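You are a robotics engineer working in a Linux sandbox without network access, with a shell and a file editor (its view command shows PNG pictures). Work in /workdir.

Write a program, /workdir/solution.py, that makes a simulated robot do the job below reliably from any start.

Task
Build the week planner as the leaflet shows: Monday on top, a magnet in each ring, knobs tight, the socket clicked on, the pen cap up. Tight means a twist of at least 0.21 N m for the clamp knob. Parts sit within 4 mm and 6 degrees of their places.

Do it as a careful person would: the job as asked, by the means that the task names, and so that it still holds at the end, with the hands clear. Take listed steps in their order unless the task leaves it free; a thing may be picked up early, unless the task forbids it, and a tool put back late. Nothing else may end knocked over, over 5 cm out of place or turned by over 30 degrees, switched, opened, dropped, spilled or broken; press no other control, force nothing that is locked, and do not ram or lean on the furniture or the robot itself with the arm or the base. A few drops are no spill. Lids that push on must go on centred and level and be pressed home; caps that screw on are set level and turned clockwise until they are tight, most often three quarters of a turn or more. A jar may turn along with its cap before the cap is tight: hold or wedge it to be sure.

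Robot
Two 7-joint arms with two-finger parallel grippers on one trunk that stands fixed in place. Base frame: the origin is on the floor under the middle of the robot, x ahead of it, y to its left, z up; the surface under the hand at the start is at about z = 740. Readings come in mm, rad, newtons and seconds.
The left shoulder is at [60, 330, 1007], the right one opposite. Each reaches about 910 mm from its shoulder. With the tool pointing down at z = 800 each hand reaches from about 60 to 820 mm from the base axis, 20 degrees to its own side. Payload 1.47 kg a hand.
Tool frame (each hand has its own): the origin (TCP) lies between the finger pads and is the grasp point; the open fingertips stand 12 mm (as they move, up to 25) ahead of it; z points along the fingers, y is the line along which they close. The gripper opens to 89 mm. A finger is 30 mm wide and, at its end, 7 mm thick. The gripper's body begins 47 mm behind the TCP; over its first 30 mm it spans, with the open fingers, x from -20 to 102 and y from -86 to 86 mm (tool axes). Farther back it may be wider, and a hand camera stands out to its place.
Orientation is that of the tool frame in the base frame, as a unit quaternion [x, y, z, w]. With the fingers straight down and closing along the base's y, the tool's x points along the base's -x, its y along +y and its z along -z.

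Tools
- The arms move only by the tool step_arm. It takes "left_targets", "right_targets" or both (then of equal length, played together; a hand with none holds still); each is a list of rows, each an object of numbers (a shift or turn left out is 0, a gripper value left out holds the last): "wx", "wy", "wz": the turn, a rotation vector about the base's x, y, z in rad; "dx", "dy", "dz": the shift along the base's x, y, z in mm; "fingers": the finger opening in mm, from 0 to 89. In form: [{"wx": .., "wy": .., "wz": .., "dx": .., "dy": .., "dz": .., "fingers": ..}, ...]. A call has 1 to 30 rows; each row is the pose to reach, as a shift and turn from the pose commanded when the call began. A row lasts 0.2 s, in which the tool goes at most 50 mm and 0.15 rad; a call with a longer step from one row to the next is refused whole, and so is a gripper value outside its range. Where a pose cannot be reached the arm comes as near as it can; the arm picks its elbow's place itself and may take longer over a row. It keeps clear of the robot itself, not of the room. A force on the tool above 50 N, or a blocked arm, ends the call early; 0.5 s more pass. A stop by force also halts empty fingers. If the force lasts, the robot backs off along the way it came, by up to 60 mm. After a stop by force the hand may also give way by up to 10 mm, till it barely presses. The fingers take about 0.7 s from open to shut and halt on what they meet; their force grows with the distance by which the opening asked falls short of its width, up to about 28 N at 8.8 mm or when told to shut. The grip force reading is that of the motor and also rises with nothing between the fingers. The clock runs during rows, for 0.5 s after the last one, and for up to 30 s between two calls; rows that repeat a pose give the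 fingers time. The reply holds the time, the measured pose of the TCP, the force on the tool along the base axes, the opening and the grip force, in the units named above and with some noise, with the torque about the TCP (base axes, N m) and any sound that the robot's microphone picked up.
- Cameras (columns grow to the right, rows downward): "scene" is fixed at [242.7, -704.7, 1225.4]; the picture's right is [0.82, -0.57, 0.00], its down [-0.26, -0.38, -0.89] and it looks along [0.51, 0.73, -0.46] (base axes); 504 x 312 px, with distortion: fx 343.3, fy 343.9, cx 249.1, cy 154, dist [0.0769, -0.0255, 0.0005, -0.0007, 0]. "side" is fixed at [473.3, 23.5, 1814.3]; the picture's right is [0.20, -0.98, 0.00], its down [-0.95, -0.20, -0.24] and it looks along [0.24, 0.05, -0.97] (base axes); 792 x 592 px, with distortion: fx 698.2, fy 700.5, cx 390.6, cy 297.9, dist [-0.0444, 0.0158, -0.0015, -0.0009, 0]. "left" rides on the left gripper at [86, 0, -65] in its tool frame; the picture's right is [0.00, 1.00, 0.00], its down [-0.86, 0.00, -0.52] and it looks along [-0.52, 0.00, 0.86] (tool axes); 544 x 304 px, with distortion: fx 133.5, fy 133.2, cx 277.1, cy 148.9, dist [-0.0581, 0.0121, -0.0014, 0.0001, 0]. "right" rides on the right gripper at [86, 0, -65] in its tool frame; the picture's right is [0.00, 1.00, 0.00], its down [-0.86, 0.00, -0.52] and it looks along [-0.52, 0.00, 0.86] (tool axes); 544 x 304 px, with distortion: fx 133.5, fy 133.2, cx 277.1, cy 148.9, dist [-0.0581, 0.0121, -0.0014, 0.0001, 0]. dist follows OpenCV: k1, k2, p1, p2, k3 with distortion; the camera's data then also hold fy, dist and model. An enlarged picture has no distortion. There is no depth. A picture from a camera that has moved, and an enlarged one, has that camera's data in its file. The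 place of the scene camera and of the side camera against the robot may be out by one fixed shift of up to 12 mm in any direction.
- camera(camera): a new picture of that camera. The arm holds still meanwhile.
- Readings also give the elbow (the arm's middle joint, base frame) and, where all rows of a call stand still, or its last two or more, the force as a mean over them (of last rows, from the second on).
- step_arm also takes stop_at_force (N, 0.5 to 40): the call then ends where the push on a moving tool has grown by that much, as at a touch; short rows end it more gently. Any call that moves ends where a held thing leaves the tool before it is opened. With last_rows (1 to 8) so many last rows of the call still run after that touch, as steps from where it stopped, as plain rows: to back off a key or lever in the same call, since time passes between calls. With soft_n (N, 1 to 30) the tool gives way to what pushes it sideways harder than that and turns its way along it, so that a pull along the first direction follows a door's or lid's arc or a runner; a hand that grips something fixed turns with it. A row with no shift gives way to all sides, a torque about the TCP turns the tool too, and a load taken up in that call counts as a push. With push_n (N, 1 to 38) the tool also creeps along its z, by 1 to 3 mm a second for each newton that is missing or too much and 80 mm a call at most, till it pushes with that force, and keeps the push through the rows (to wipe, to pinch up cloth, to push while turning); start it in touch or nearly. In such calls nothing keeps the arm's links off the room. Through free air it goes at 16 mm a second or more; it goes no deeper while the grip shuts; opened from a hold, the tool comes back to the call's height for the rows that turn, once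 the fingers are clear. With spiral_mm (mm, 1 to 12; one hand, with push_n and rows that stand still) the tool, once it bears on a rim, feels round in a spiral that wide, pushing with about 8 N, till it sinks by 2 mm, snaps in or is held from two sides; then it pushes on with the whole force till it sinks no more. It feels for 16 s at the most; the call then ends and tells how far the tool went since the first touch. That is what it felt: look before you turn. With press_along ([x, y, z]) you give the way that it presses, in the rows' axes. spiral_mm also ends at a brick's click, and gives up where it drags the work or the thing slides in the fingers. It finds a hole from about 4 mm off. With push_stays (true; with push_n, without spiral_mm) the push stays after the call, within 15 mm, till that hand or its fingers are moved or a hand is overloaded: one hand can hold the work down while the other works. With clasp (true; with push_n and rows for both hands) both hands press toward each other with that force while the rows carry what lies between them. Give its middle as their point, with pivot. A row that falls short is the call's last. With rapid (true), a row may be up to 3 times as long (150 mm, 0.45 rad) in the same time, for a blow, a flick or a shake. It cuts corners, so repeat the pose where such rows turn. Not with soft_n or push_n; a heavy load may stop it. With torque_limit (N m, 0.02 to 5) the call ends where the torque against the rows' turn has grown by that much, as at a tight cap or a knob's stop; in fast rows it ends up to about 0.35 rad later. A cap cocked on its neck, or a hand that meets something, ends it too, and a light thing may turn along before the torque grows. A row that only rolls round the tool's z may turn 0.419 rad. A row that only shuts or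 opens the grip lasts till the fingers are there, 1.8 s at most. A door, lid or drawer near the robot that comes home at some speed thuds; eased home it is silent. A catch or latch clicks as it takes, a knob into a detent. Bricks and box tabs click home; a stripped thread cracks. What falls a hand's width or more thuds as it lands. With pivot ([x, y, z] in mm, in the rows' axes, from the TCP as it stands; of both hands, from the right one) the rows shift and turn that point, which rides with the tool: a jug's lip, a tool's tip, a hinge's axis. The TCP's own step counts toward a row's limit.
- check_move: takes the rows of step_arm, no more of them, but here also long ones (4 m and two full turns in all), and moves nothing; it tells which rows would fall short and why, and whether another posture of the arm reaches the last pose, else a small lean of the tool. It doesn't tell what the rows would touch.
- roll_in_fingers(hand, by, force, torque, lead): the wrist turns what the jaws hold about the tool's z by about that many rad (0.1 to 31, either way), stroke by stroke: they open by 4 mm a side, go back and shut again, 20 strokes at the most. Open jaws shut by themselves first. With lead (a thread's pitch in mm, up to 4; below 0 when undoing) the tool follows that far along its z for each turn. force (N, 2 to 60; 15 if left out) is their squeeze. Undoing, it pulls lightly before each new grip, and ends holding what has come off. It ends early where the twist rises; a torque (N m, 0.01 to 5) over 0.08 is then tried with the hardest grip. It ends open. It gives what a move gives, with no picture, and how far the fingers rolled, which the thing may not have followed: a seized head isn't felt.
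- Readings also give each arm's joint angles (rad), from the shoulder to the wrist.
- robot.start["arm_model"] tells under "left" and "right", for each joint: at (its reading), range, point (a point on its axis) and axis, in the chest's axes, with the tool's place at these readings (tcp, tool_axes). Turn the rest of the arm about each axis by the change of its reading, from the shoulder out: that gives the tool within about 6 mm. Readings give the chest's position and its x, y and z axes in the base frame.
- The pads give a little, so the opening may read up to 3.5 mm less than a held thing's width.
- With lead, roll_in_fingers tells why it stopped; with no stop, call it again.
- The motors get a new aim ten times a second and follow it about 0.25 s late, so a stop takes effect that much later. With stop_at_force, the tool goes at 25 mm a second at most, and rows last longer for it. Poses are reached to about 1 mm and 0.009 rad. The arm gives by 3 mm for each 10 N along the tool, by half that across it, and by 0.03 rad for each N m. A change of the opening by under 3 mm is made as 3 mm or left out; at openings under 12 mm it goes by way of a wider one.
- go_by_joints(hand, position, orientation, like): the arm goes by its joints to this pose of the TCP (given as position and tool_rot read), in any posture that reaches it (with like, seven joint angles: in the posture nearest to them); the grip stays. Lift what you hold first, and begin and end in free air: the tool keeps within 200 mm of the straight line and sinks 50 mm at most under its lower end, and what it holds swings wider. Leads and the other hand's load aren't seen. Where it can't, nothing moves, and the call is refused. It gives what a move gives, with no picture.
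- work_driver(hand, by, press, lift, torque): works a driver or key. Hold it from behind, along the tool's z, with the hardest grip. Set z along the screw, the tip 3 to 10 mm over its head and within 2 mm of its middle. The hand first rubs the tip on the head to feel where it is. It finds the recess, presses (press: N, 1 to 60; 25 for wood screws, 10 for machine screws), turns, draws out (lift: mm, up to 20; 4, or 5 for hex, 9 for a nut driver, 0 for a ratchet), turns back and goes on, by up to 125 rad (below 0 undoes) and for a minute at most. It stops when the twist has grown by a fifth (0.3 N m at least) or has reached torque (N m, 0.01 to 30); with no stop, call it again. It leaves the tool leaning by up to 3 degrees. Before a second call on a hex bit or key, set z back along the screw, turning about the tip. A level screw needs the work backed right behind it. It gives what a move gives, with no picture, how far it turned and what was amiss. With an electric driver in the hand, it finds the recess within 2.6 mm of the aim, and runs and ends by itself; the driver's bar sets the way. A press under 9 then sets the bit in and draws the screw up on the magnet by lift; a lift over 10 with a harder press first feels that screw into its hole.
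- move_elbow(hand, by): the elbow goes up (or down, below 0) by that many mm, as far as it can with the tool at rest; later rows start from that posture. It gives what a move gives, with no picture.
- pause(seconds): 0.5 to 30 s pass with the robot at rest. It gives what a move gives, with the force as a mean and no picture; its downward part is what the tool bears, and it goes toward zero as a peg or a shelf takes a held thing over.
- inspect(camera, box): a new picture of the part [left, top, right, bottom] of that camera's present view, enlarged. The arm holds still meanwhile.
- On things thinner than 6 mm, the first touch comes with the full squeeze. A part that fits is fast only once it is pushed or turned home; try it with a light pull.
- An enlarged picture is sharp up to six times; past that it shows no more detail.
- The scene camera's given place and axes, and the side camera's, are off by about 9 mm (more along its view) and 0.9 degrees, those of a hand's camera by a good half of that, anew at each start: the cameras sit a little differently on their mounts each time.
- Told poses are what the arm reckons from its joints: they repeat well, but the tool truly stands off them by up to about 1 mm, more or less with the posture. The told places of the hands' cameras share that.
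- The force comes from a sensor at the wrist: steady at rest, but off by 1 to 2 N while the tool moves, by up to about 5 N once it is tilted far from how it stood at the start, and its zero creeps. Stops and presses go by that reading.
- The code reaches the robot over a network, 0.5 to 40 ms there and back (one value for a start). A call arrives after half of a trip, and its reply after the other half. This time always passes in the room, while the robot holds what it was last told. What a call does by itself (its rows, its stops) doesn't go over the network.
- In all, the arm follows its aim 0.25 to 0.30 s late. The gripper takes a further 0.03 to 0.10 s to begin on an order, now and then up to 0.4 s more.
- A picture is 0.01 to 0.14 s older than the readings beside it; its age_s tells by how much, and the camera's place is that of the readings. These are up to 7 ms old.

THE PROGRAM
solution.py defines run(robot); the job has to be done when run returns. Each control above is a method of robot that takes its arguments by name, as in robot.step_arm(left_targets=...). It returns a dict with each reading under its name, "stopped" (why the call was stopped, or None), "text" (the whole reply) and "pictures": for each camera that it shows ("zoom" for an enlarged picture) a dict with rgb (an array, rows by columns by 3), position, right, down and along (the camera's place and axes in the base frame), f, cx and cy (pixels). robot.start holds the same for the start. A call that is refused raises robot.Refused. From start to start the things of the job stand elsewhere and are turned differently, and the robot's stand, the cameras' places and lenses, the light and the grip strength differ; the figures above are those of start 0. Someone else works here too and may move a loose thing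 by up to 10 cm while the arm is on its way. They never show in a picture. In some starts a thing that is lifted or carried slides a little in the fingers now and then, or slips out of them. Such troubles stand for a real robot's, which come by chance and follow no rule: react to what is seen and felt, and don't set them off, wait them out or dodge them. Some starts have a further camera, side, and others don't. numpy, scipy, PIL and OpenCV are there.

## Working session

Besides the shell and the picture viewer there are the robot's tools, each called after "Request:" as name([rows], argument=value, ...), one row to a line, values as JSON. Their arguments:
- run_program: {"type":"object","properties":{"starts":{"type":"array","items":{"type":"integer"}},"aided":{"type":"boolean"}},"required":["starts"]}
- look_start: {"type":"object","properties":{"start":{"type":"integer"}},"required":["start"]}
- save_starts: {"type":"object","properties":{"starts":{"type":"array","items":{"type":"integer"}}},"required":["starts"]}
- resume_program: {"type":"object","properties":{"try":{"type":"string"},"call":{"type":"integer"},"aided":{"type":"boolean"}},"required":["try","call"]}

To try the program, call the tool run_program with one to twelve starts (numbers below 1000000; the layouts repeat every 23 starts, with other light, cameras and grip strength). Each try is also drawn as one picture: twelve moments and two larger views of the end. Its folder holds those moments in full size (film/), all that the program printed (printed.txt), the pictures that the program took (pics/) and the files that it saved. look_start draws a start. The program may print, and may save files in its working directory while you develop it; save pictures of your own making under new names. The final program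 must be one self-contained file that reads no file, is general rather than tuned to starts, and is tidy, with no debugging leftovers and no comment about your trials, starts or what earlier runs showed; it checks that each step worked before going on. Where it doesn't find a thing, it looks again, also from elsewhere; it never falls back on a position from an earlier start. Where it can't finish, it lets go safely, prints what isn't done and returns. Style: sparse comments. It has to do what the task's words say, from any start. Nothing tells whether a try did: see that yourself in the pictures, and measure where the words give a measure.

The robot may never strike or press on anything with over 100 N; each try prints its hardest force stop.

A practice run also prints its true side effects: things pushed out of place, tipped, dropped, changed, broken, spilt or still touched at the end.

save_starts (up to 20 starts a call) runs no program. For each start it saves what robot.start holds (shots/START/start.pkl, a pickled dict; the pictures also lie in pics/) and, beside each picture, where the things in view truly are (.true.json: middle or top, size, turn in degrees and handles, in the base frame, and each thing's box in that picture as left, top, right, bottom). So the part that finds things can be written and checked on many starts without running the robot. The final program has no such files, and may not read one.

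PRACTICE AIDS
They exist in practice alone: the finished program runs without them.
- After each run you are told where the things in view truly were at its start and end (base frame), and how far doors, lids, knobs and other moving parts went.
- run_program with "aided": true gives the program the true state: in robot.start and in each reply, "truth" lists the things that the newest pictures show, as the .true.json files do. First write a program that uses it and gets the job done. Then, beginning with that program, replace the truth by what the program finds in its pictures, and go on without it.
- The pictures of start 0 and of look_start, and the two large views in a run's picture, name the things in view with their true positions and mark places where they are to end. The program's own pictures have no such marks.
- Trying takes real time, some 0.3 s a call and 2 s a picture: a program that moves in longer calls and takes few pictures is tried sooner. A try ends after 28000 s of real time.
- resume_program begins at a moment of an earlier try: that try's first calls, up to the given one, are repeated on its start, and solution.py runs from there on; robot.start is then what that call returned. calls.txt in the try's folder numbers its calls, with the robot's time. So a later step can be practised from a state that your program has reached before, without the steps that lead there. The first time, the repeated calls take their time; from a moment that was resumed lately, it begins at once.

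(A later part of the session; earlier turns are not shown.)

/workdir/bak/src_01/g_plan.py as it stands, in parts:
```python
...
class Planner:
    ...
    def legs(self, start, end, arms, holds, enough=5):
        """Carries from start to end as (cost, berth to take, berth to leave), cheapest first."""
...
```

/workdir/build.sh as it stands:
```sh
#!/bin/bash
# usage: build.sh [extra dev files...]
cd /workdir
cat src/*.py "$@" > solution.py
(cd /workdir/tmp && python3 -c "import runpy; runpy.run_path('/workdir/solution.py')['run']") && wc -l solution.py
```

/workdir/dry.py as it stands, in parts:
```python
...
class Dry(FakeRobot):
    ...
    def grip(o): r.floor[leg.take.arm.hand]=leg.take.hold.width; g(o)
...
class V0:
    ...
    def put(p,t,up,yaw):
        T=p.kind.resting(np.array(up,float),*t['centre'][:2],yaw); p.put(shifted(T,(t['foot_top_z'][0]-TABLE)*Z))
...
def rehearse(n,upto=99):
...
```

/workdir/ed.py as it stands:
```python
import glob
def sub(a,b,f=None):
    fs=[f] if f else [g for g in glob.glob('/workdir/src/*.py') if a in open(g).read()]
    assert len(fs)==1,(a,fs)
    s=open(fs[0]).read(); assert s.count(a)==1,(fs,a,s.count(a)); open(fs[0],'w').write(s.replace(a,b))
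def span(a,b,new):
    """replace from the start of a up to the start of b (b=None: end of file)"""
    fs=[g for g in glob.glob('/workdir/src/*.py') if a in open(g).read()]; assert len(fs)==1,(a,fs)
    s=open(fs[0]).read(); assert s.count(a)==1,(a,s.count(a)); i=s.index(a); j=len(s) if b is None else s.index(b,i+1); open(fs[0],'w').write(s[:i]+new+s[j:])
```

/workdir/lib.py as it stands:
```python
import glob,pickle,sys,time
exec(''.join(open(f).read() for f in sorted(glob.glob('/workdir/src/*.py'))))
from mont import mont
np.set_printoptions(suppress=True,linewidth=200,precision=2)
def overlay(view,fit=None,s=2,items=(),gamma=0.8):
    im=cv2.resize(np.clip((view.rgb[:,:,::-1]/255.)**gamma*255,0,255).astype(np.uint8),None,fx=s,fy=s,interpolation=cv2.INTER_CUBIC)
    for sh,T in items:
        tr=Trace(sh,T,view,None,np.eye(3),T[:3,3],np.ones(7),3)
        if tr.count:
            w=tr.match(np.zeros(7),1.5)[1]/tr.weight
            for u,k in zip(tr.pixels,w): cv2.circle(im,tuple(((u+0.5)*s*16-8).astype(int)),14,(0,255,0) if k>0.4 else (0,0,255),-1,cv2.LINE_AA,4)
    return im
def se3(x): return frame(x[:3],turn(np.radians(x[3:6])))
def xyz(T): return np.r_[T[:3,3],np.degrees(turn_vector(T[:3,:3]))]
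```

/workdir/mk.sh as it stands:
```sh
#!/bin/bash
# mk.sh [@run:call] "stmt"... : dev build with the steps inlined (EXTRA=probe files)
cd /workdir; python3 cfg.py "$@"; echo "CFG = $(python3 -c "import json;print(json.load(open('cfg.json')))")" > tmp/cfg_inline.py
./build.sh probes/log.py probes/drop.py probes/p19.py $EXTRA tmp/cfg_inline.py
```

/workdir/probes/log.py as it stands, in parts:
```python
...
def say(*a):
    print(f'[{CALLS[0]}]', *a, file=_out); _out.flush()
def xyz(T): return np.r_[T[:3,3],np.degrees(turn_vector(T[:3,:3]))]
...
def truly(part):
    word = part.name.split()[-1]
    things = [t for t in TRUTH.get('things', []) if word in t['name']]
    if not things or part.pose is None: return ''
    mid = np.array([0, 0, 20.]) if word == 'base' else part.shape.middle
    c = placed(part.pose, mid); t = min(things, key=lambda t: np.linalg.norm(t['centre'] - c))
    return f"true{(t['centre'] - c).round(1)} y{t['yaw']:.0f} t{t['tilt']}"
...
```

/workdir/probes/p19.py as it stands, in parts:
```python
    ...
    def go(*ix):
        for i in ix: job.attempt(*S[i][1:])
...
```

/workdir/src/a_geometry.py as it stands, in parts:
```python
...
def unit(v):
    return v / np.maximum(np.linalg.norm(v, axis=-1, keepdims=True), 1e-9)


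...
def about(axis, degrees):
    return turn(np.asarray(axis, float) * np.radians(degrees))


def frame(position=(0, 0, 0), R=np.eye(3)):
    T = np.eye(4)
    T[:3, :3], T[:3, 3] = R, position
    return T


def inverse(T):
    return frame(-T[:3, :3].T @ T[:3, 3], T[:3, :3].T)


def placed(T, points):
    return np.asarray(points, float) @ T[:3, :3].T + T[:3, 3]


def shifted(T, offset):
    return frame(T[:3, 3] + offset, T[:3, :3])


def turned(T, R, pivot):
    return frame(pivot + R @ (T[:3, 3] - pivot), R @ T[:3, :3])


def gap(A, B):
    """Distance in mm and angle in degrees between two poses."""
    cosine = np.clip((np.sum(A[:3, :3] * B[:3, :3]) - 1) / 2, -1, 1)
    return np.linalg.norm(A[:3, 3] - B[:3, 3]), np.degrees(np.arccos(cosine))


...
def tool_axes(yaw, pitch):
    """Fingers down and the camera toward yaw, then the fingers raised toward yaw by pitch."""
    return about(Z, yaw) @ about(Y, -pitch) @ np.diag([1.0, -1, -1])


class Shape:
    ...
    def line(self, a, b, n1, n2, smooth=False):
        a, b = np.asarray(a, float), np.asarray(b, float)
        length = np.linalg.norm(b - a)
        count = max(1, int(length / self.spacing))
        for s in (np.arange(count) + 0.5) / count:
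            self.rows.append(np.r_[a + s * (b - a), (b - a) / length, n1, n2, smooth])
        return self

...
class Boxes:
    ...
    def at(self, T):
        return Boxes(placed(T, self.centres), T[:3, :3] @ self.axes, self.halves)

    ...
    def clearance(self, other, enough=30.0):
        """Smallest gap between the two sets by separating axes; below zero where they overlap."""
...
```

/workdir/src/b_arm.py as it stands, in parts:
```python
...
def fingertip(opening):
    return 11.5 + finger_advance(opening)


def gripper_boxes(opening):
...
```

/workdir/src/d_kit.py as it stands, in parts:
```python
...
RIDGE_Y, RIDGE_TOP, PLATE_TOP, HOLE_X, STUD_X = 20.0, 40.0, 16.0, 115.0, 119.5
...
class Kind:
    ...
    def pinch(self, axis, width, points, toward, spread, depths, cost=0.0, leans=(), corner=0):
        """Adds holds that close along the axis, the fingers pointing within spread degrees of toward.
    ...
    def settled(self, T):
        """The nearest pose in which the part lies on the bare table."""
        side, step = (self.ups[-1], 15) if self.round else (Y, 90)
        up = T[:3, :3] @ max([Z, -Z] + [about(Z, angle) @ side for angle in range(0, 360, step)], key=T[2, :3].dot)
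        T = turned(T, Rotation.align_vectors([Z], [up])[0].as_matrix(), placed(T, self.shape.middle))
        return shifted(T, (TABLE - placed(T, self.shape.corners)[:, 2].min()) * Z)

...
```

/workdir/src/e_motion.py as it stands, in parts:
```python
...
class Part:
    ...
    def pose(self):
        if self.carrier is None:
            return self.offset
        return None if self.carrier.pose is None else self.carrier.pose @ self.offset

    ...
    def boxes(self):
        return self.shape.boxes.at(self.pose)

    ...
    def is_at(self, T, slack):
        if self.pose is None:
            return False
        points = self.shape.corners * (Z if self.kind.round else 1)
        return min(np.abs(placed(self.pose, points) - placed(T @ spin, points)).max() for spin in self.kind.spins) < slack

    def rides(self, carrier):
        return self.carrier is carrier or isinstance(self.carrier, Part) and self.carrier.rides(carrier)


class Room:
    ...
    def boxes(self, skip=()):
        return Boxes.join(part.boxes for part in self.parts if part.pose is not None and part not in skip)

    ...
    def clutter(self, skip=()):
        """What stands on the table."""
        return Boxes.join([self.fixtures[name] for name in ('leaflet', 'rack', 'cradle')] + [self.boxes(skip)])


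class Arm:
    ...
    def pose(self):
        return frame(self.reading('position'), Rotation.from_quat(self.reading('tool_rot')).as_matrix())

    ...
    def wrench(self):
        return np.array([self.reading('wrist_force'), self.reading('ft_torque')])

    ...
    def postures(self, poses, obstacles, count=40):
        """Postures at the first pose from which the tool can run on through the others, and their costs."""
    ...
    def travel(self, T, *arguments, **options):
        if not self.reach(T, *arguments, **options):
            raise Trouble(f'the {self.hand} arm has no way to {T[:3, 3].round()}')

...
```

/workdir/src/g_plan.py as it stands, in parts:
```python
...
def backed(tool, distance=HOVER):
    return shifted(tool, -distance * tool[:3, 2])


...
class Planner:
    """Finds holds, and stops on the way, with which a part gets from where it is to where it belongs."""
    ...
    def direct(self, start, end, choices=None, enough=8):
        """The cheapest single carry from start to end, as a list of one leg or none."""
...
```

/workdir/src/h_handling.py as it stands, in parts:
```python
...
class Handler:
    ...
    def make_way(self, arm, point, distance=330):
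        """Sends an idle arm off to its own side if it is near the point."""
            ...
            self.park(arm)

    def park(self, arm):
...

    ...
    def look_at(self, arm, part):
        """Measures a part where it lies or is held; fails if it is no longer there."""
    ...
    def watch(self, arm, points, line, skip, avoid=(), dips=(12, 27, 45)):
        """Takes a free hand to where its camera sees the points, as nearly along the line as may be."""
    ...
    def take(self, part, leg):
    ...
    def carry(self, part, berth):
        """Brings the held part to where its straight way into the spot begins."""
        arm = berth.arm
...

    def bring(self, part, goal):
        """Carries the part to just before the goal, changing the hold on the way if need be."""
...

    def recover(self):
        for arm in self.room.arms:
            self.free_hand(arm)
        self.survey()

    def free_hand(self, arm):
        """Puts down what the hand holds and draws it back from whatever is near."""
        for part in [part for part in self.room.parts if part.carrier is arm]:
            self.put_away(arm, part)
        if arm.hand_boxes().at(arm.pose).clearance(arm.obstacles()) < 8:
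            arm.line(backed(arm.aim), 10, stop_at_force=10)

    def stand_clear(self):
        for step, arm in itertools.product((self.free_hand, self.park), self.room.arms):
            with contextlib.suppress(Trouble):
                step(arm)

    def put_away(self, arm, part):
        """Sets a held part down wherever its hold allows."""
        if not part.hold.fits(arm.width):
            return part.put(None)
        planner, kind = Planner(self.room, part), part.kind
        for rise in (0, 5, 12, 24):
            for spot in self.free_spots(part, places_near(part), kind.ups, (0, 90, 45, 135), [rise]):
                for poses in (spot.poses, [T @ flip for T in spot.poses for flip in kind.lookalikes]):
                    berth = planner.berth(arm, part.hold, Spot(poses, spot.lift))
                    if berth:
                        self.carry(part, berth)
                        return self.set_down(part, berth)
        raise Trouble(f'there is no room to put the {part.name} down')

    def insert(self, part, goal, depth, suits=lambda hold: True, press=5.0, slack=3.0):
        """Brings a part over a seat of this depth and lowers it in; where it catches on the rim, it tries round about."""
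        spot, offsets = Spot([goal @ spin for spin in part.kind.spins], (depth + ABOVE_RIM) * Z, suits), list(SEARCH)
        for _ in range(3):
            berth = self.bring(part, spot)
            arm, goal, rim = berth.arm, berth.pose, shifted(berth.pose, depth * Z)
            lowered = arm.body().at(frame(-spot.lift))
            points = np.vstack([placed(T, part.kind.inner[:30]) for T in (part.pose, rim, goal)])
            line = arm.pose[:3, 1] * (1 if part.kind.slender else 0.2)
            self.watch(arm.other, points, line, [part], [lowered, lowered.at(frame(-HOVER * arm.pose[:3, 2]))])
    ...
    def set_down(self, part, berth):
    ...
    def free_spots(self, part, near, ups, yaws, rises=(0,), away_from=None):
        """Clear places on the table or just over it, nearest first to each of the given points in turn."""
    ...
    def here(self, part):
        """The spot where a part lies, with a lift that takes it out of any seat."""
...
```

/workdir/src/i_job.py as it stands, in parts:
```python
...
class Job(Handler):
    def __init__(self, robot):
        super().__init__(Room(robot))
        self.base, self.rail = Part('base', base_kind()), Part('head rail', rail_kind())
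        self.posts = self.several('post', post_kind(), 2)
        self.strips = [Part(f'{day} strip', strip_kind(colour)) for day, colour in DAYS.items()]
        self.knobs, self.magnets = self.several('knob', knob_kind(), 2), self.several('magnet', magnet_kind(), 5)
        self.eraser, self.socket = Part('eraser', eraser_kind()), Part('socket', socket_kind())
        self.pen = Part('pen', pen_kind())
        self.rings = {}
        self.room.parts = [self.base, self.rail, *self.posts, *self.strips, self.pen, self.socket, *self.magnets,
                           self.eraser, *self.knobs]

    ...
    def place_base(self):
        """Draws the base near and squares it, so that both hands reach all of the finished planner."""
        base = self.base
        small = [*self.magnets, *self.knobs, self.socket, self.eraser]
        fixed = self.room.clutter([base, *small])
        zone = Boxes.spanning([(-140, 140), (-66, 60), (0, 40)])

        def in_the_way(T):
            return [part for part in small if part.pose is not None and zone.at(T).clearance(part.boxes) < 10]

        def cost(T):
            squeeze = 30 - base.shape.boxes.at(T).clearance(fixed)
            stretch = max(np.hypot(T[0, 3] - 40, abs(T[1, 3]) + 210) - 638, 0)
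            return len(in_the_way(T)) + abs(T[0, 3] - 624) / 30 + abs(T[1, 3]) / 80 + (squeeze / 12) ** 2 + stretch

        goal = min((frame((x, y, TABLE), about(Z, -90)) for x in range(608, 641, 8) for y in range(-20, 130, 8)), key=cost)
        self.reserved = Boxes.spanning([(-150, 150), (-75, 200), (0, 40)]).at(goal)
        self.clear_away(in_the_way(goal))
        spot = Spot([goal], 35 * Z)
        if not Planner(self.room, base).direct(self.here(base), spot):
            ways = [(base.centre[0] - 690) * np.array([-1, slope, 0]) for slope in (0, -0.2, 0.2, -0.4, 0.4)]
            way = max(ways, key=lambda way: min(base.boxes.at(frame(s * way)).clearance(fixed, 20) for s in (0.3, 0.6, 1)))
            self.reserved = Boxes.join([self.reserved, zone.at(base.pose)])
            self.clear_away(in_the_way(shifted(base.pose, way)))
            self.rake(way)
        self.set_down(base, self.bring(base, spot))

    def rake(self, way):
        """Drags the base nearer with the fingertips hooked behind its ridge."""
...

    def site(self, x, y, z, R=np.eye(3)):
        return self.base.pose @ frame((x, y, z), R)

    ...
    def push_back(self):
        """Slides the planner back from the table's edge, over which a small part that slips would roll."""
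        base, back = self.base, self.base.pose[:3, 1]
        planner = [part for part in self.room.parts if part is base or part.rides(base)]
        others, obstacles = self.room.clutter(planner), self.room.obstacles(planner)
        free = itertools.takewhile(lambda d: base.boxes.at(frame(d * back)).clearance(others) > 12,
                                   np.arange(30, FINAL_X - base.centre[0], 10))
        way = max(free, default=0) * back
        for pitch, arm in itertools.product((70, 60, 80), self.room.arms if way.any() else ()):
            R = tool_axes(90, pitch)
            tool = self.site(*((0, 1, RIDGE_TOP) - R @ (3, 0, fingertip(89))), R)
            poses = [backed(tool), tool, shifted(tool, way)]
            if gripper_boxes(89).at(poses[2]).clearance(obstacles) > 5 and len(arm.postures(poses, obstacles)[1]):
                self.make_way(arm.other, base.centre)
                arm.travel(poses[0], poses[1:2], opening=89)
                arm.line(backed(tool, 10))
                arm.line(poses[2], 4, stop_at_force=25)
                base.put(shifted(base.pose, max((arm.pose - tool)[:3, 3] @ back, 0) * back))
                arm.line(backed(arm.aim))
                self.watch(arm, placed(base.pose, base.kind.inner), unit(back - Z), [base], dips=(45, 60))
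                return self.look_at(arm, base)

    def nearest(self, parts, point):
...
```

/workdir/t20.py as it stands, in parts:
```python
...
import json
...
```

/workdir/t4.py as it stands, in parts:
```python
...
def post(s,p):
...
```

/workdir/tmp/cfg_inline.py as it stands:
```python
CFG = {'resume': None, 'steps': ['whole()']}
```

View /workdir/tmp/m.png

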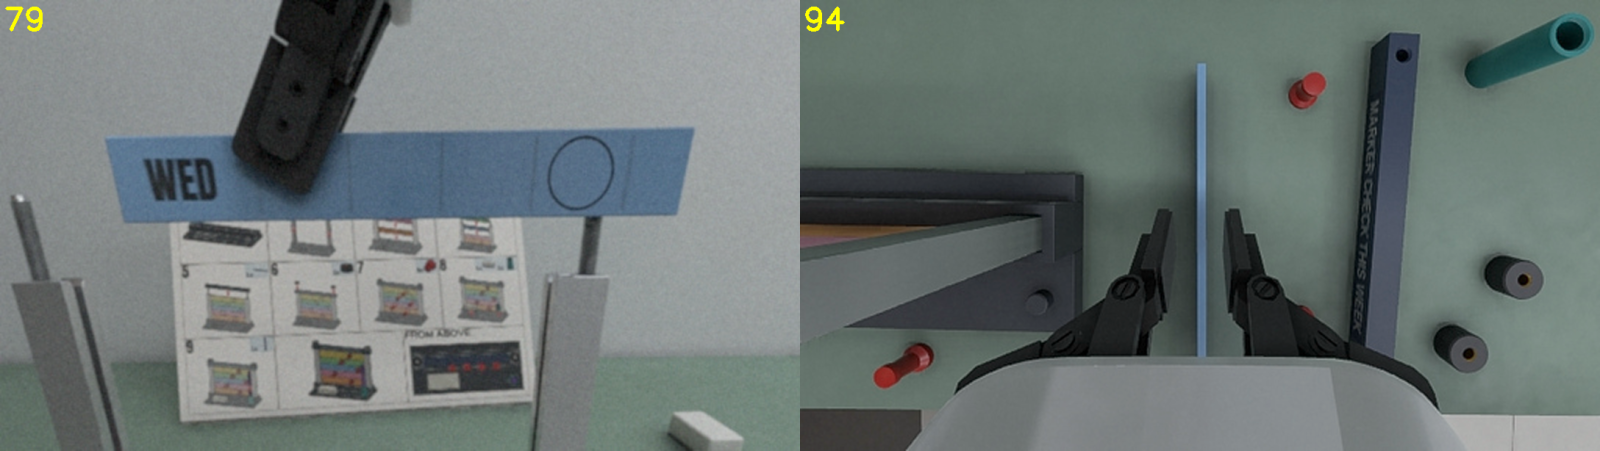

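```bash
cd /workdir && grep -n "def base_kind" -A30 src/d_kit.py | cut -d- -f2- ; grep -n "def tool_axes" -A5 src/*.py | cut -c1-170; sed -n '/^def fingertip/,/^class Chain/p' src/b_arm.py; grep -h "base is not" -B2 -A3 runs/074_start8/dev.txt | cut -c1-170; grep STEP runs/074_start8/dev.txt | sed -n 8,12p
```

```text
147:def base_kind():
    shape = Shape(3).box((-135, 135), (-60, 1), (1.9, 15)).box((-135, 135), (39, 60), (1.9, 15))
    shape.box((-135, 135), (1, 39), (1.9, 39.2)).cone((7, 7), (15, 23.4), SOCKET_STUD, (False, True))
    for x in (-HOLE_X, HOLE_X):
        shape.loop(rectangle((x - 11.2, x + 11.2), (RIDGE_Y - 11.2, RIDGE_Y + 11.2), 38.2), Z)
    shape.loop(rectangle((POCKET[0] - 36.6, POCKET[0] + 36.6), (POCKET[1] - 17.6, POCKET[1] + 17.6), 15), Z)
    kind = Kind(shape, 'dark', [Z], rolls=1)
    kind.lookalikes = [np.eye(4), frame(R=about(Z, 180))]
    shape.corners[shape.corners[:, 2] < 2, 2] = 0
    (left, front), (right, back) = np.add(POCKET, [(-36.6, -17.6), (36.6, 17.6)])
    plate = [[(-135, 135), y, (1.9, 16)] for y in ((-60, front), (back, 60))]
    plate += [[x, (front, back), (1.9, z)] for x, z in (((-135, left), 16), ((left, right), POCKET_FLOOR), ((right, 135), 16))]
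    shape.boxes = Boxes.join([Boxes.spanning(plate), shape.boxes.only([2, 3])])
    return kind.pinch(Y, 38, [(x, RIDGE_Y, 28) for x in (-30, 0, 30)], -Z, 45, (7, 3, -1))


def post_kind():
    shape = Shape().box((-10.9, 10.9), (-10.9, 10.9), (0, POST_BODY))
    shape.cone((3.7, 3.7), (POST_BODY, POST_LENGTH - 0.4), (HOLE_X - STUD_X, 0), (False, True))
    for y in (-3.7, 3.7):
        shape.line((10.9, y, 0), (10.9, y, POST_BODY), X, X)
        for z, normal in ((0, -Z), (POST_BODY, Z)):
            shape.line((10.9, y, z), (2.5, y, z), normal, normal)
    kind = Kind(shape, 'light', [Y], rolls=4, finish='shiny')
    kind.lookalikes += [flip @ frame((POST_LENGTH - POST_BODY) * Z) for flip in kind.lookalikes[1::2]]
    kind.mark((-5.5, -3.5), (-1, 1), (194, 215), None, 'grey')
    kind.mark((3, 7), (-1, 1), (196, 215), None, 'grey', 0).mark((-7, 7), (-7, 7), (5, 25), None, 'grey')
    for axis in (X, Y):
        kind.pinch(axis, 22, [(0, 0, z) for z in (85, 110, 135)], np.cross(axis, Z), 180, (7, 2))
        kind.pinch(axis, 22, [(0, 0, 170)], -Z, 30, (6,))
    return kind
src/a_geometry.py:76:def tool_axes(yaw, pitch):
src/a_geometry.py-77-    """Fingers down and the camera toward yaw, then the fingers raised toward yaw by pitch."""
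src/a_geometry.py-78-    return about(Z, yaw) @ about(Y, -pitch) @ np.diag([1.0, -1, -1])
src/a_geometry.py-79-
src/a_geometry.py-80-
src/a_geometry.py-81-class Shape:
def fingertip(opening):
    return 11.5 + finger_advance(opening)


def gripper_boxes(opening):
    a, tip = opening / 2, fingertip(opening)
    finger = np.array([[(-16, 16), (a, a + 7), (tip - 42, tip)],
                       [(-8.5, 8.5), (a + 7, a + 14.5), (tip - 45, tip - 8)],
                       [(-14.5, 14.5), (min(a + 3, 14), a + 18), (-47, min(tip - 38, -36 if a > 25 else 0))],
                       [(-7, 7), (a + 14, a + 32), (-60, tip - 42)],
                       [(-7, 7), (a + 14, 57 + 0.34 * opening), (-85, tip - 54)]])
    body = [[(-24, 24), (-53, 53), (-80, -45)], [(-36, 36), (-53, 53), (-150, -80)],
            [(-59, -30), (-25, 25), (-120, -78)], [(70, 111), (-16, 16), (-100, -58)],
            [(36, 80), (-7, 7), (-125, -85)]]
    return Boxes.spanning(np.concatenate([finger, finger * [[1], [-1], [1]], body]))


def finger_outline(opening):
    """Edges of the two fingers that the hand's own camera sees against the table."""
    lines = [((15.91, 6.9, -2 if opening > 70 else 1), (15.91, 6.9, 7.5), X, Y),
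             ((15.18, 2.6, 10.21), (15.18, 6.2, 10.21), X, Z), ((-10, 0, 10.54), (10, 0, 10.54), -Y, Z),
             ((-14.53, 0, -25), (-14.53, 0, 6), -Y, -X)]
    if opening < 70:
        lines.append(((8.07, 13.79, -18), (8.07, 13.79, -4), X, Y))
    if opening < 30:
        lines.append(((5.51, 9, 2.82), (5.51, 12, 2.82), X, Z))
    shape, offset = Shape(1.0), np.array([0, opening / 2, finger_advance(opening)])
    for (a, b, n1, n2), mirror in itertools.product(lines, ([1, 1, 1], [1, -1, 1])):
        shape.line((a + offset) * mirror, (b + offset) * mirror, n1 * mirror, n2 * mirror)
    return shape.done()


def spin(axis, angles):
    """Rotation matrices about one axis, for an array of angles."""
    K, angles = np.cross(np.eye(3), axis), np.asarray(angles)[..., None, None]
    return np.eye(3) + np.sin(angles) * K + (1 - np.cos(angles)) * (K @ K)


class Chain:
[636]   see knob [104] q 0.56 s 0.56 n 128 mm 0.30 d [-0.02  0.05  0.04] [ 0.21  0.06 -0.  ]
[640]   site 105 q 0.47 n 243 d [ 0.05 -0.88  0.18] [ 0.   -0.2  -0.01] eye [ 552.   81. 1081.]
[640] TROUBLE the base is not where it was
[647]   see knob [106] q 0.58 s 0.58 n 128 mm 0.30 d [ 0.   -0.01  0.02] [ 0.03 -0.05 -0.  ]
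[647]   see knob [106] q 0.58 s 0.58 n 128 mm 0.30 d [0.08 0.04 0.1 ] [ 0.08 -0.14 -0.  ]
[652]   see knob [107] q 0.62 s 0.62 n 159 mm 0.30 d [ 0.99  0.07 -0.3 ] [ 0.05 -0.08 -0.15]
--
[696]   see knob [120] q 0.57 s 0.57 n 132 mm 0.30 d [ 0.2  -0.67 -0.66] [ 0.1  0.  -0. ]
[701]   site 121 q 0.46 n 245 d [-0.13 -1.01  0.6 ] [ 0.1  -0.2  -0.16] eye [ 553.   81. 1081.]
[701] TROUBLE the base is not where it was
[708]   see knob [122] q 0.57 s 0.57 n 122 mm 0.30 d [-0.15 -0.12 -0.15] [ 0.03 -0.07 -0.  ]
[708]   see knob [122] q 0.56 s 0.56 n 124 mm 0.30 d [-0.61 -0.38 -0.66] [-0.01 -0.02 -0.  ]
[713]   see knob [123] q 0.62 s 0.62 n 159 mm 0.30 d [ 0.42  0.3  -0.14] [ 0.06 -0.08 -0.46]
[469] STEP 7 the Tuesday strip t 597 real 508
[521] STEP 8 the Monday strip t 658 real 554
[570] STEP 9 the head rail t 714 real 599
[617] STEP 10 the right knob t 771 real 647
[800] STEP 11 the left knob t 1159 real 1004
```

```bash
cd /workdir && cat > e15.py <<'E'
from ed import *
sub("        self.rings = {}\n","        self.rings, self.station = {}, None\n")
sub("""        self.set_down(base, self.bring(base, spot))
""","""        self.set_down(base, self.bring(base, spot))
        self.station = goal
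""")
sub("""    def site(self, x, y, z""",'''    def recover(self):
        """If the half-built planner has been moved, it also goes back to where both hands reach its top."""
        super().recover()
        posts = [post for post in self.posts if post.rides(self.base)]
        for _ in range(3):
            if self.station is None or self.base.is_at(self.station, 12):
                return
            if posts:
                self.tow(max(posts, key=lambda post: gap(post.pose, self.station @ post.offset)[0]))
            else:
                self.place_base()

    def tow(self, post):
        """Slides the planner to its station by the foot of a post, if a hand can get at that."""
        base, side, hand = self.base, np.sign(post.offset[0, 3]), gripper_boxes(50)
        arm, obstacles = self.room.right if side > 0 else self.room.left, self.room.obstacles(self.assembled)
        for pitch, roll in itertools.product((60, 45, 75), (0, 180)):
            R = tool_axes(90 + 90 * side, pitch) @ about(Z, roll)
            grasp = frame((side * (HOLE_X - 12), RIDGE_Y, RIDGE_TOP + 24) - R @ (0, 0, fingertip(22)), R)
            start, end = base.pose @ grasp, self.station @ grasp
            poses = [backed(start), start, end, backed(end)]
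            room = min(hand.at(start).clearance(self.room.obstacles()), *(hand.at(T).clearance(obstacles) for T in poses))
            if room > 5 and len(arm.postures(poses, obstacles)[1]):
                self.make_way(arm.other, base.centre)
                arm.travel(poses[0], poses[1:], opening=50)
                if not arm.line(start, 5, stop_at_force=8):
                    arm.grip(0)
                    arm.line(end, 4, stop_at_force=25)
                    base.put(base.kind.settled(arm.pose @ inverse(grasp)))
                    arm.grip(50)
                arm.line(backed(arm.aim))
                return self.find_base(arm)

    def find_base(self, arm):
        base = self.base
        self.watch(arm, placed(base.pose, base.kind.inner), unit(base.pose[:3, 1] - Z), [base], dips=(45, 60))
        self.look_at(arm, base)

    @property
    def assembled(self):
        return [part for part in self.room.parts if part is self.base or part.rides(self.base)]

    def site(self, x, y, z''')
sub("""        base, back = self.base, self.base.pose[:3, 1]
        planner = [part for part in self.room.parts if part is base or part.rides(base)]
        others, obstacles = self.room.clutter(planner), self.room.obstacles(planner)
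""","""        base, back, self.station = self.base, self.base.pose[:3, 1], None
        others, obstacles = self.room.clutter(self.assembled), self.room.obstacles(self.assembled)
""")
sub("""                self.watch(arm, placed(base.pose, base.kind.inner), unit(back - Z), [base], dips=(45, 60))
                return self.look_at(arm, base)
""","""                return self.find_base(arm)
""")
E
python3 e15.py; cat > t69.py <<'E'
from dry import *
import dry
for n in map(int,sys.argv[1:]):
    job=rehearse(n,6); r=np.random.default_rng(n); out=[]
    for k in range(14):
        a=r.uniform(0,360); T=shifted(job.station,r.uniform(30,100)*about(Z,a)@X); T=turned(T,about(Z,r.normal()*8),T[:3,3])
        if job.base.shape.boxes.at(T).clearance(job.room.clutter(job.assembled))<3: continue
        job.stand_clear(); job.base.put(T)
        try: job.recover(); ok=job.base.is_at(job.station,12)
        except Trouble as e: ok=str(e)
        out.append(f'{T[:2,3].round().astype(int)}{ok}'); job.stand_clear(); job.base.put(job.station)
    print(n,job.station[:2,3],*out,flush=True)
E
export OMP_NUM_THREADS=1 OPENBLAS_NUM_THREADS=1; (timeout 550 python3 t69.py 3 13 0 > tmp/a.txt 2>&1 & timeout 550 python3 t69.py 5 9 11 > tmp/b.txt 2>&1; wait); cat tmp/a.txt tmp/b.txt | cut -c1-300
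```

```text
3 [616.  52.] [656  76]True [664  38]False [666  44]False [671   7]False [621  20]True [656  33]True
13 [624.  28.] [683 -39]False [621  63]False [601   8]True [674  23]False [677  58]True [695  42]False [658  59]True [701  54]True [711  72]False
0 [624.  36.] [710  45]True [704   1]True [644  11]False [679  90]True [701  27]True
5 [632.  28.] [661 -53]False [624  61]False [708  28]False [664 -20]False [617  -3]True [704 -28]False [624  -1]True [650 -21]True
9 [624.  44.] [658   8]False [638 -35]False [684 -28]False [712  47]False [635  -7]True [644 -53]False [694 -19]False [636   2]True [632 100]True
11 [624.  44.] [669  91]True [664  51]False [659  61]True [598   2]True [642 -31]False [652 -19]False [653 -42]False [672   7]False [604   5]True [631  76]True
```

```bash
cd /workdir && cat > t70.py <<'E'
from dry import *
job=rehearse(11,6); base=job.base; hand=gripper_boxes(50); obstacles=job.room.obstacles(job.assembled)
for d in ((40,7),(20,-70),(70,-60),(100,0),(20,80)):
  base.put(shifted(job.station,np.r_[d,0]))
  for side,arm in ((1,job.room.right),(-1,job.room.left)):
    out=[]
    for pitch,roll in itertools.product((30,45,60,75),(0,180)):
        R = tool_axes(90 + 90 * side, pitch) @ about(Z, roll)
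        grasp = frame((side * (HOLE_X - 12), RIDGE_Y, RIDGE_TOP + 24) - R @ (0, 0, fingertip(22)), R)
        start, end = base.pose @ grasp, job.station @ grasp; poses = [backed(start), start, end, backed(end)]
        out.append('%d/%d:%.0f,%.0f,%d'%(pitch,roll,hand.at(start).clearance(job.room.obstacles()),min(hand.at(T).clearance(obstacles) for T in poses),len(arm.postures(poses,obstacles)[1])))
    print(d,side,*out)
E
python3 t70.py
```

```text
(40, 7) 1 30/0:-14,30,22 30/180:-21,30,22 45/0:-20,30,24 45/180:3,30,24 60/0:-4,30,25 60/180:5,9,25 75/0:10,30,19 75/180:-22,-22,21
(40, 7) -1 30/0:-14,30,21 30/180:-21,30,22 45/0:-20,30,23 45/180:3,10,21 60/0:-4,30,38 60/180:-15,-19,20 75/0:0,0,32 75/180:-27,-27,31
(20, -70) 1 30/0:-14,30,22 30/180:-21,30,22 45/0:-20,30,23 45/180:3,24,23 60/0:-4,30,22 60/180:-5,-5,22 75/0:10,5,36 75/180:-22,-22,37
(20, -70) -1 30/0:-14,30,23 30/180:-21,30,22 45/0:-20,30,25 45/180:3,10,24 60/0:-4,30,23 60/180:3,-19,23 75/0:10,0,19 75/180:-22,-22,36
(70, -60) 1 30/0:-14,30,22 30/180:-21,30,21 45/0:-20,30,22 45/180:3,24,22 60/0:-4,30,22 60/180:-2,-2,22 75/0:10,8,36 75/180:-22,-22,34
(70, -60) -1 30/0:-14,30,20 30/180:-21,30,21 45/0:-20,30,23 45/180:3,10,21 60/0:-4,30,20 60/180:5,-19,19 75/0:10,0,32 75/180:-22,-22,30
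(100, 0) 1 30/0:-14,30,31 30/180:-21,30,34 45/0:-20,30,34 45/180:3,30,34 60/0:-4,30,34 60/180:5,9,35 75/0:10,30,27 75/180:-22,-22,27
(100, 0) -1 30/0:-14,30,36 30/180:-21,30,37 45/0:-20,30,34 45/180:3,10,35 60/0:-4,30,32 60/180:-8,-19,29 75/0:10,0,23 75/180:-22,-22,22
(20, 80) 1 30/0:-14,30,21 30/180:-21,30,20 45/0:-20,30,24 45/180:3,30,26 60/0:-4,30,25 60/180:5,9,27 75/0:10,30,24 75/180:-22,-22,24
(20, 80) -1 30/0:-14,25,21 30/180:-21,25,21 45/0:-20,21,20 45/180:3,10,21 60/0:-4,19,35 60/180:-3,-19,37 75/0:0,0,30 75/180:-26,-26,29
```

```bash
cd /workdir && cat > e16.py <<'E'
from ed import *
sub("for pitch, roll in itertools.product((60, 45, 75), (0, 180)):","for height, (pitch, roll) in itertools.product((62, 80, 100), ((45, 180), (55, 180), (70, 0))):")
sub("(side * (HOLE_X - 12), RIDGE_Y, RIDGE_TOP + 24)","(side * (HOLE_X - 6), RIDGE_Y, height)")
E
python3 e16.py; export OMP_NUM_THREADS=1 OPENBLAS_NUM_THREADS=1; (timeout 550 python3 t69.py 3 13 0 > tmp/a.txt 2>&1 & timeout 550 python3 t69.py 5 9 11 > tmp/b.txt 2>&1; wait); cat tmp/a.txt tmp/b.txt | cut -c1-300; cat cfg.py; cat probes/drop.py | head -30
```

```text
3 [616.  52.] [656  76]True [664  38]True [666  44]True [671   7]False [621  20]True [656  33]True
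13 [624.  28.] [683 -39]True [621  63]True [601   8]True [674  23]True [677  58]True [695  42]True [658  59]True [701  54]True [711  72]True
0 [624.  36.] [710  45]True [704   1]True [644  11]True [679  90]True [701  27]True
5 [632.  28.] [661 -53]True [624  61]True [708  28]False [664 -20]True [617  -3]True [704 -28]True [624  -1]True [650 -21]True
9 [624.  44.] [658   8]True [638 -35]True [684 -28]True [712  47]False [635  -7]True [644 -53]False [694 -19]True [636   2]True [632 100]True
11 [624.  44.] [669  91]True [664  51]True [659  61]True [598   2]True [642 -31]True [652 -19]True [653 -42]True [672   7]True [604   5]True [631  76]True
import sys, json
a=sys.argv[1:]; res=None
if a[0][0]=='@': r,c=a[0][1:].split(':'); res=[r,int(c)]; a=a[1:]
json.dump(dict(resume=res,steps=a),open('/workdir/cfg.json','w'))
DROP = dict(p=0, rng=None, done=[], only=None, armed=None)
_take2 = Handler.take
def take(self, part, leg):
    DROP['armed'] = None
    _take2(self, part, leg)
    if DROP['p'] and DROP['done'].count(part) < 1 and DROP['rng'].uniform() < DROP['p'] and (not DROP['only'] or any(w in part.name for w in DROP['only'])):
        DROP['armed'] = [part, int(DROP['rng'].integers(1, DROP['rows']))]
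Handler.take = take
_glide = Arm.glide
def glide(self, path, T):
    if not DROP['armed'] or DROP['armed'][0] not in self.load: return _glide(self, path, T)
    def rows(poses, *a, **k):
        part, n = DROP['armed']
        n = min(n, len(poses) - 1) if gap(poses[-1], T)[0] < 1 else n
        if n >= len(poses): DROP['armed'][1] -= len(poses); return Arm.rows(self, poses, *a, **k)
        poses, w, rs = poses[:n + 3], self.width, []
        for i, P in enumerate(poses):
            rs.append(dict(zip(('dx', 'dy', 'dz', 'wx', 'wy', 'wz'), np.r_[P[:3, 3] - self.aim[:3, 3], turn_vector(P[:3, :3] @ self.aim[:3, :3].T)].round(5).tolist())))
            if i >= n: rs[-1]['fingers'] = float(min(w + 7, 89))
        at = poses[min(n + 1, len(poses) - 1)] @ part.offset
        self.room.call('step_arm', **{f'{self.hand}_targets': rs}); self.aim = self.pose
        Arm.rows(self, [self.aim] * 3); Arm.rows(self, [self.aim] * 2, max(w - 12, 0))
        DROP['armed'] = None; DROP['done'].append(part)
        say('DROPPED', part.name, placed(at, part.shape.middle).round(), 'up', at[2, :3].round(1), 'width', self.width)
        return 'dropped'
    self.rows = rows
    try: return _glide(self, path, T)
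    finally: del self.rows
Arm.glide = glide
def drops(p, seed, only=None, rows=12): DROP.update(p=p, rng=np.random.default_rng(seed), only=only, rows=rows)
```

```bash
cd /workdir && cat > probes/p30.py <<'E'
_grip30 = Arm.grip
def loud(self, o): _grip30(self, o); say('  grip', o, self.width, self.pose[:3,3], self.wrench[0])
def pen_probe(job, go):
    go(0); Arm.grip = loud; pen = job.pen; holds = pen.kind.holds
    for depth in (4, 2.5, 1, 2.5, 1):
        pen.kind.holds = []; pen.kind.pinch(Y, 16, [(0, 0, 67)], -Z, 180, (depth,)); say('DEPTH', depth)
        spot = job.here(pen); legs = Planner(job.room, pen).direct(spot, spot)
        try:
            job.take(pen, legs[0]); job.carry(pen, legs[0].leave); job.set_down(pen, legs[0].leave); pen.put(shifted(pen.pose, 3 * Z))
        except Trouble: pass
def tow_probe(job, go, d, yaw, upto):
    go(*range(upto)); home = job.station; was = job.base.pose; Arm.grip = loud
    _tow = Job.tow
    def tow(self, post):
        arm = self.room.right if post.offset[0, 3] > 0 else self.room.left
        def line(T, *a, **k): r = Arm.line(arm, T, *a, **k); say('  line', r and 'STOP', arm.wrench.ravel().round(1)); return r
        arm.line = line
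        try: _tow(self, post)
        finally: del arm.line; say('TOWED', xyz(self.base.pose), 'goal', xyz(self.station), truly(self.base))
    Job.tow = tow
    job.station = turned(shifted(home, np.r_[d, 0]), about(Z, yaw), home[:3, 3]); job.tow(job.posts[0] if job.posts[0].rides(job.base) else job.posts[1])
    job.station = home; job.park(job.room.left); job.park(job.room.right); job.base.put(was); Arm.grip = _grip30; go(upto)
def socket_probe(job, go, lying):
    go(0, 1); s = job.socket
    spot = next(job.free_spots(s, [(600, -220)], [X if lying else -Z], [0])); job.set_down(s, job.bring(s, spot))
    s.put(s.pose @ s.kind.lookalikes[1]); say('FLIPPED'); go(21)
def probe(job, go, N):
    if N == 13: pen_probe(job, go)
    if N == 4005: tow_probe(job, go, (80, 0), 0, 6)
    if N == 9: tow_probe(job, go, (40, 60), 8, 5)
    if N == 11: tow_probe(job, go, (60, -40), -6, 3)
    if N == 4009: socket_probe(job, go, False)
    if N == 4008: socket_probe(job, go, True)
E
EXTRA=probes/p30.py ./mk.sh "probe(job, go, N)"
```

```text
2738 solution.py
```

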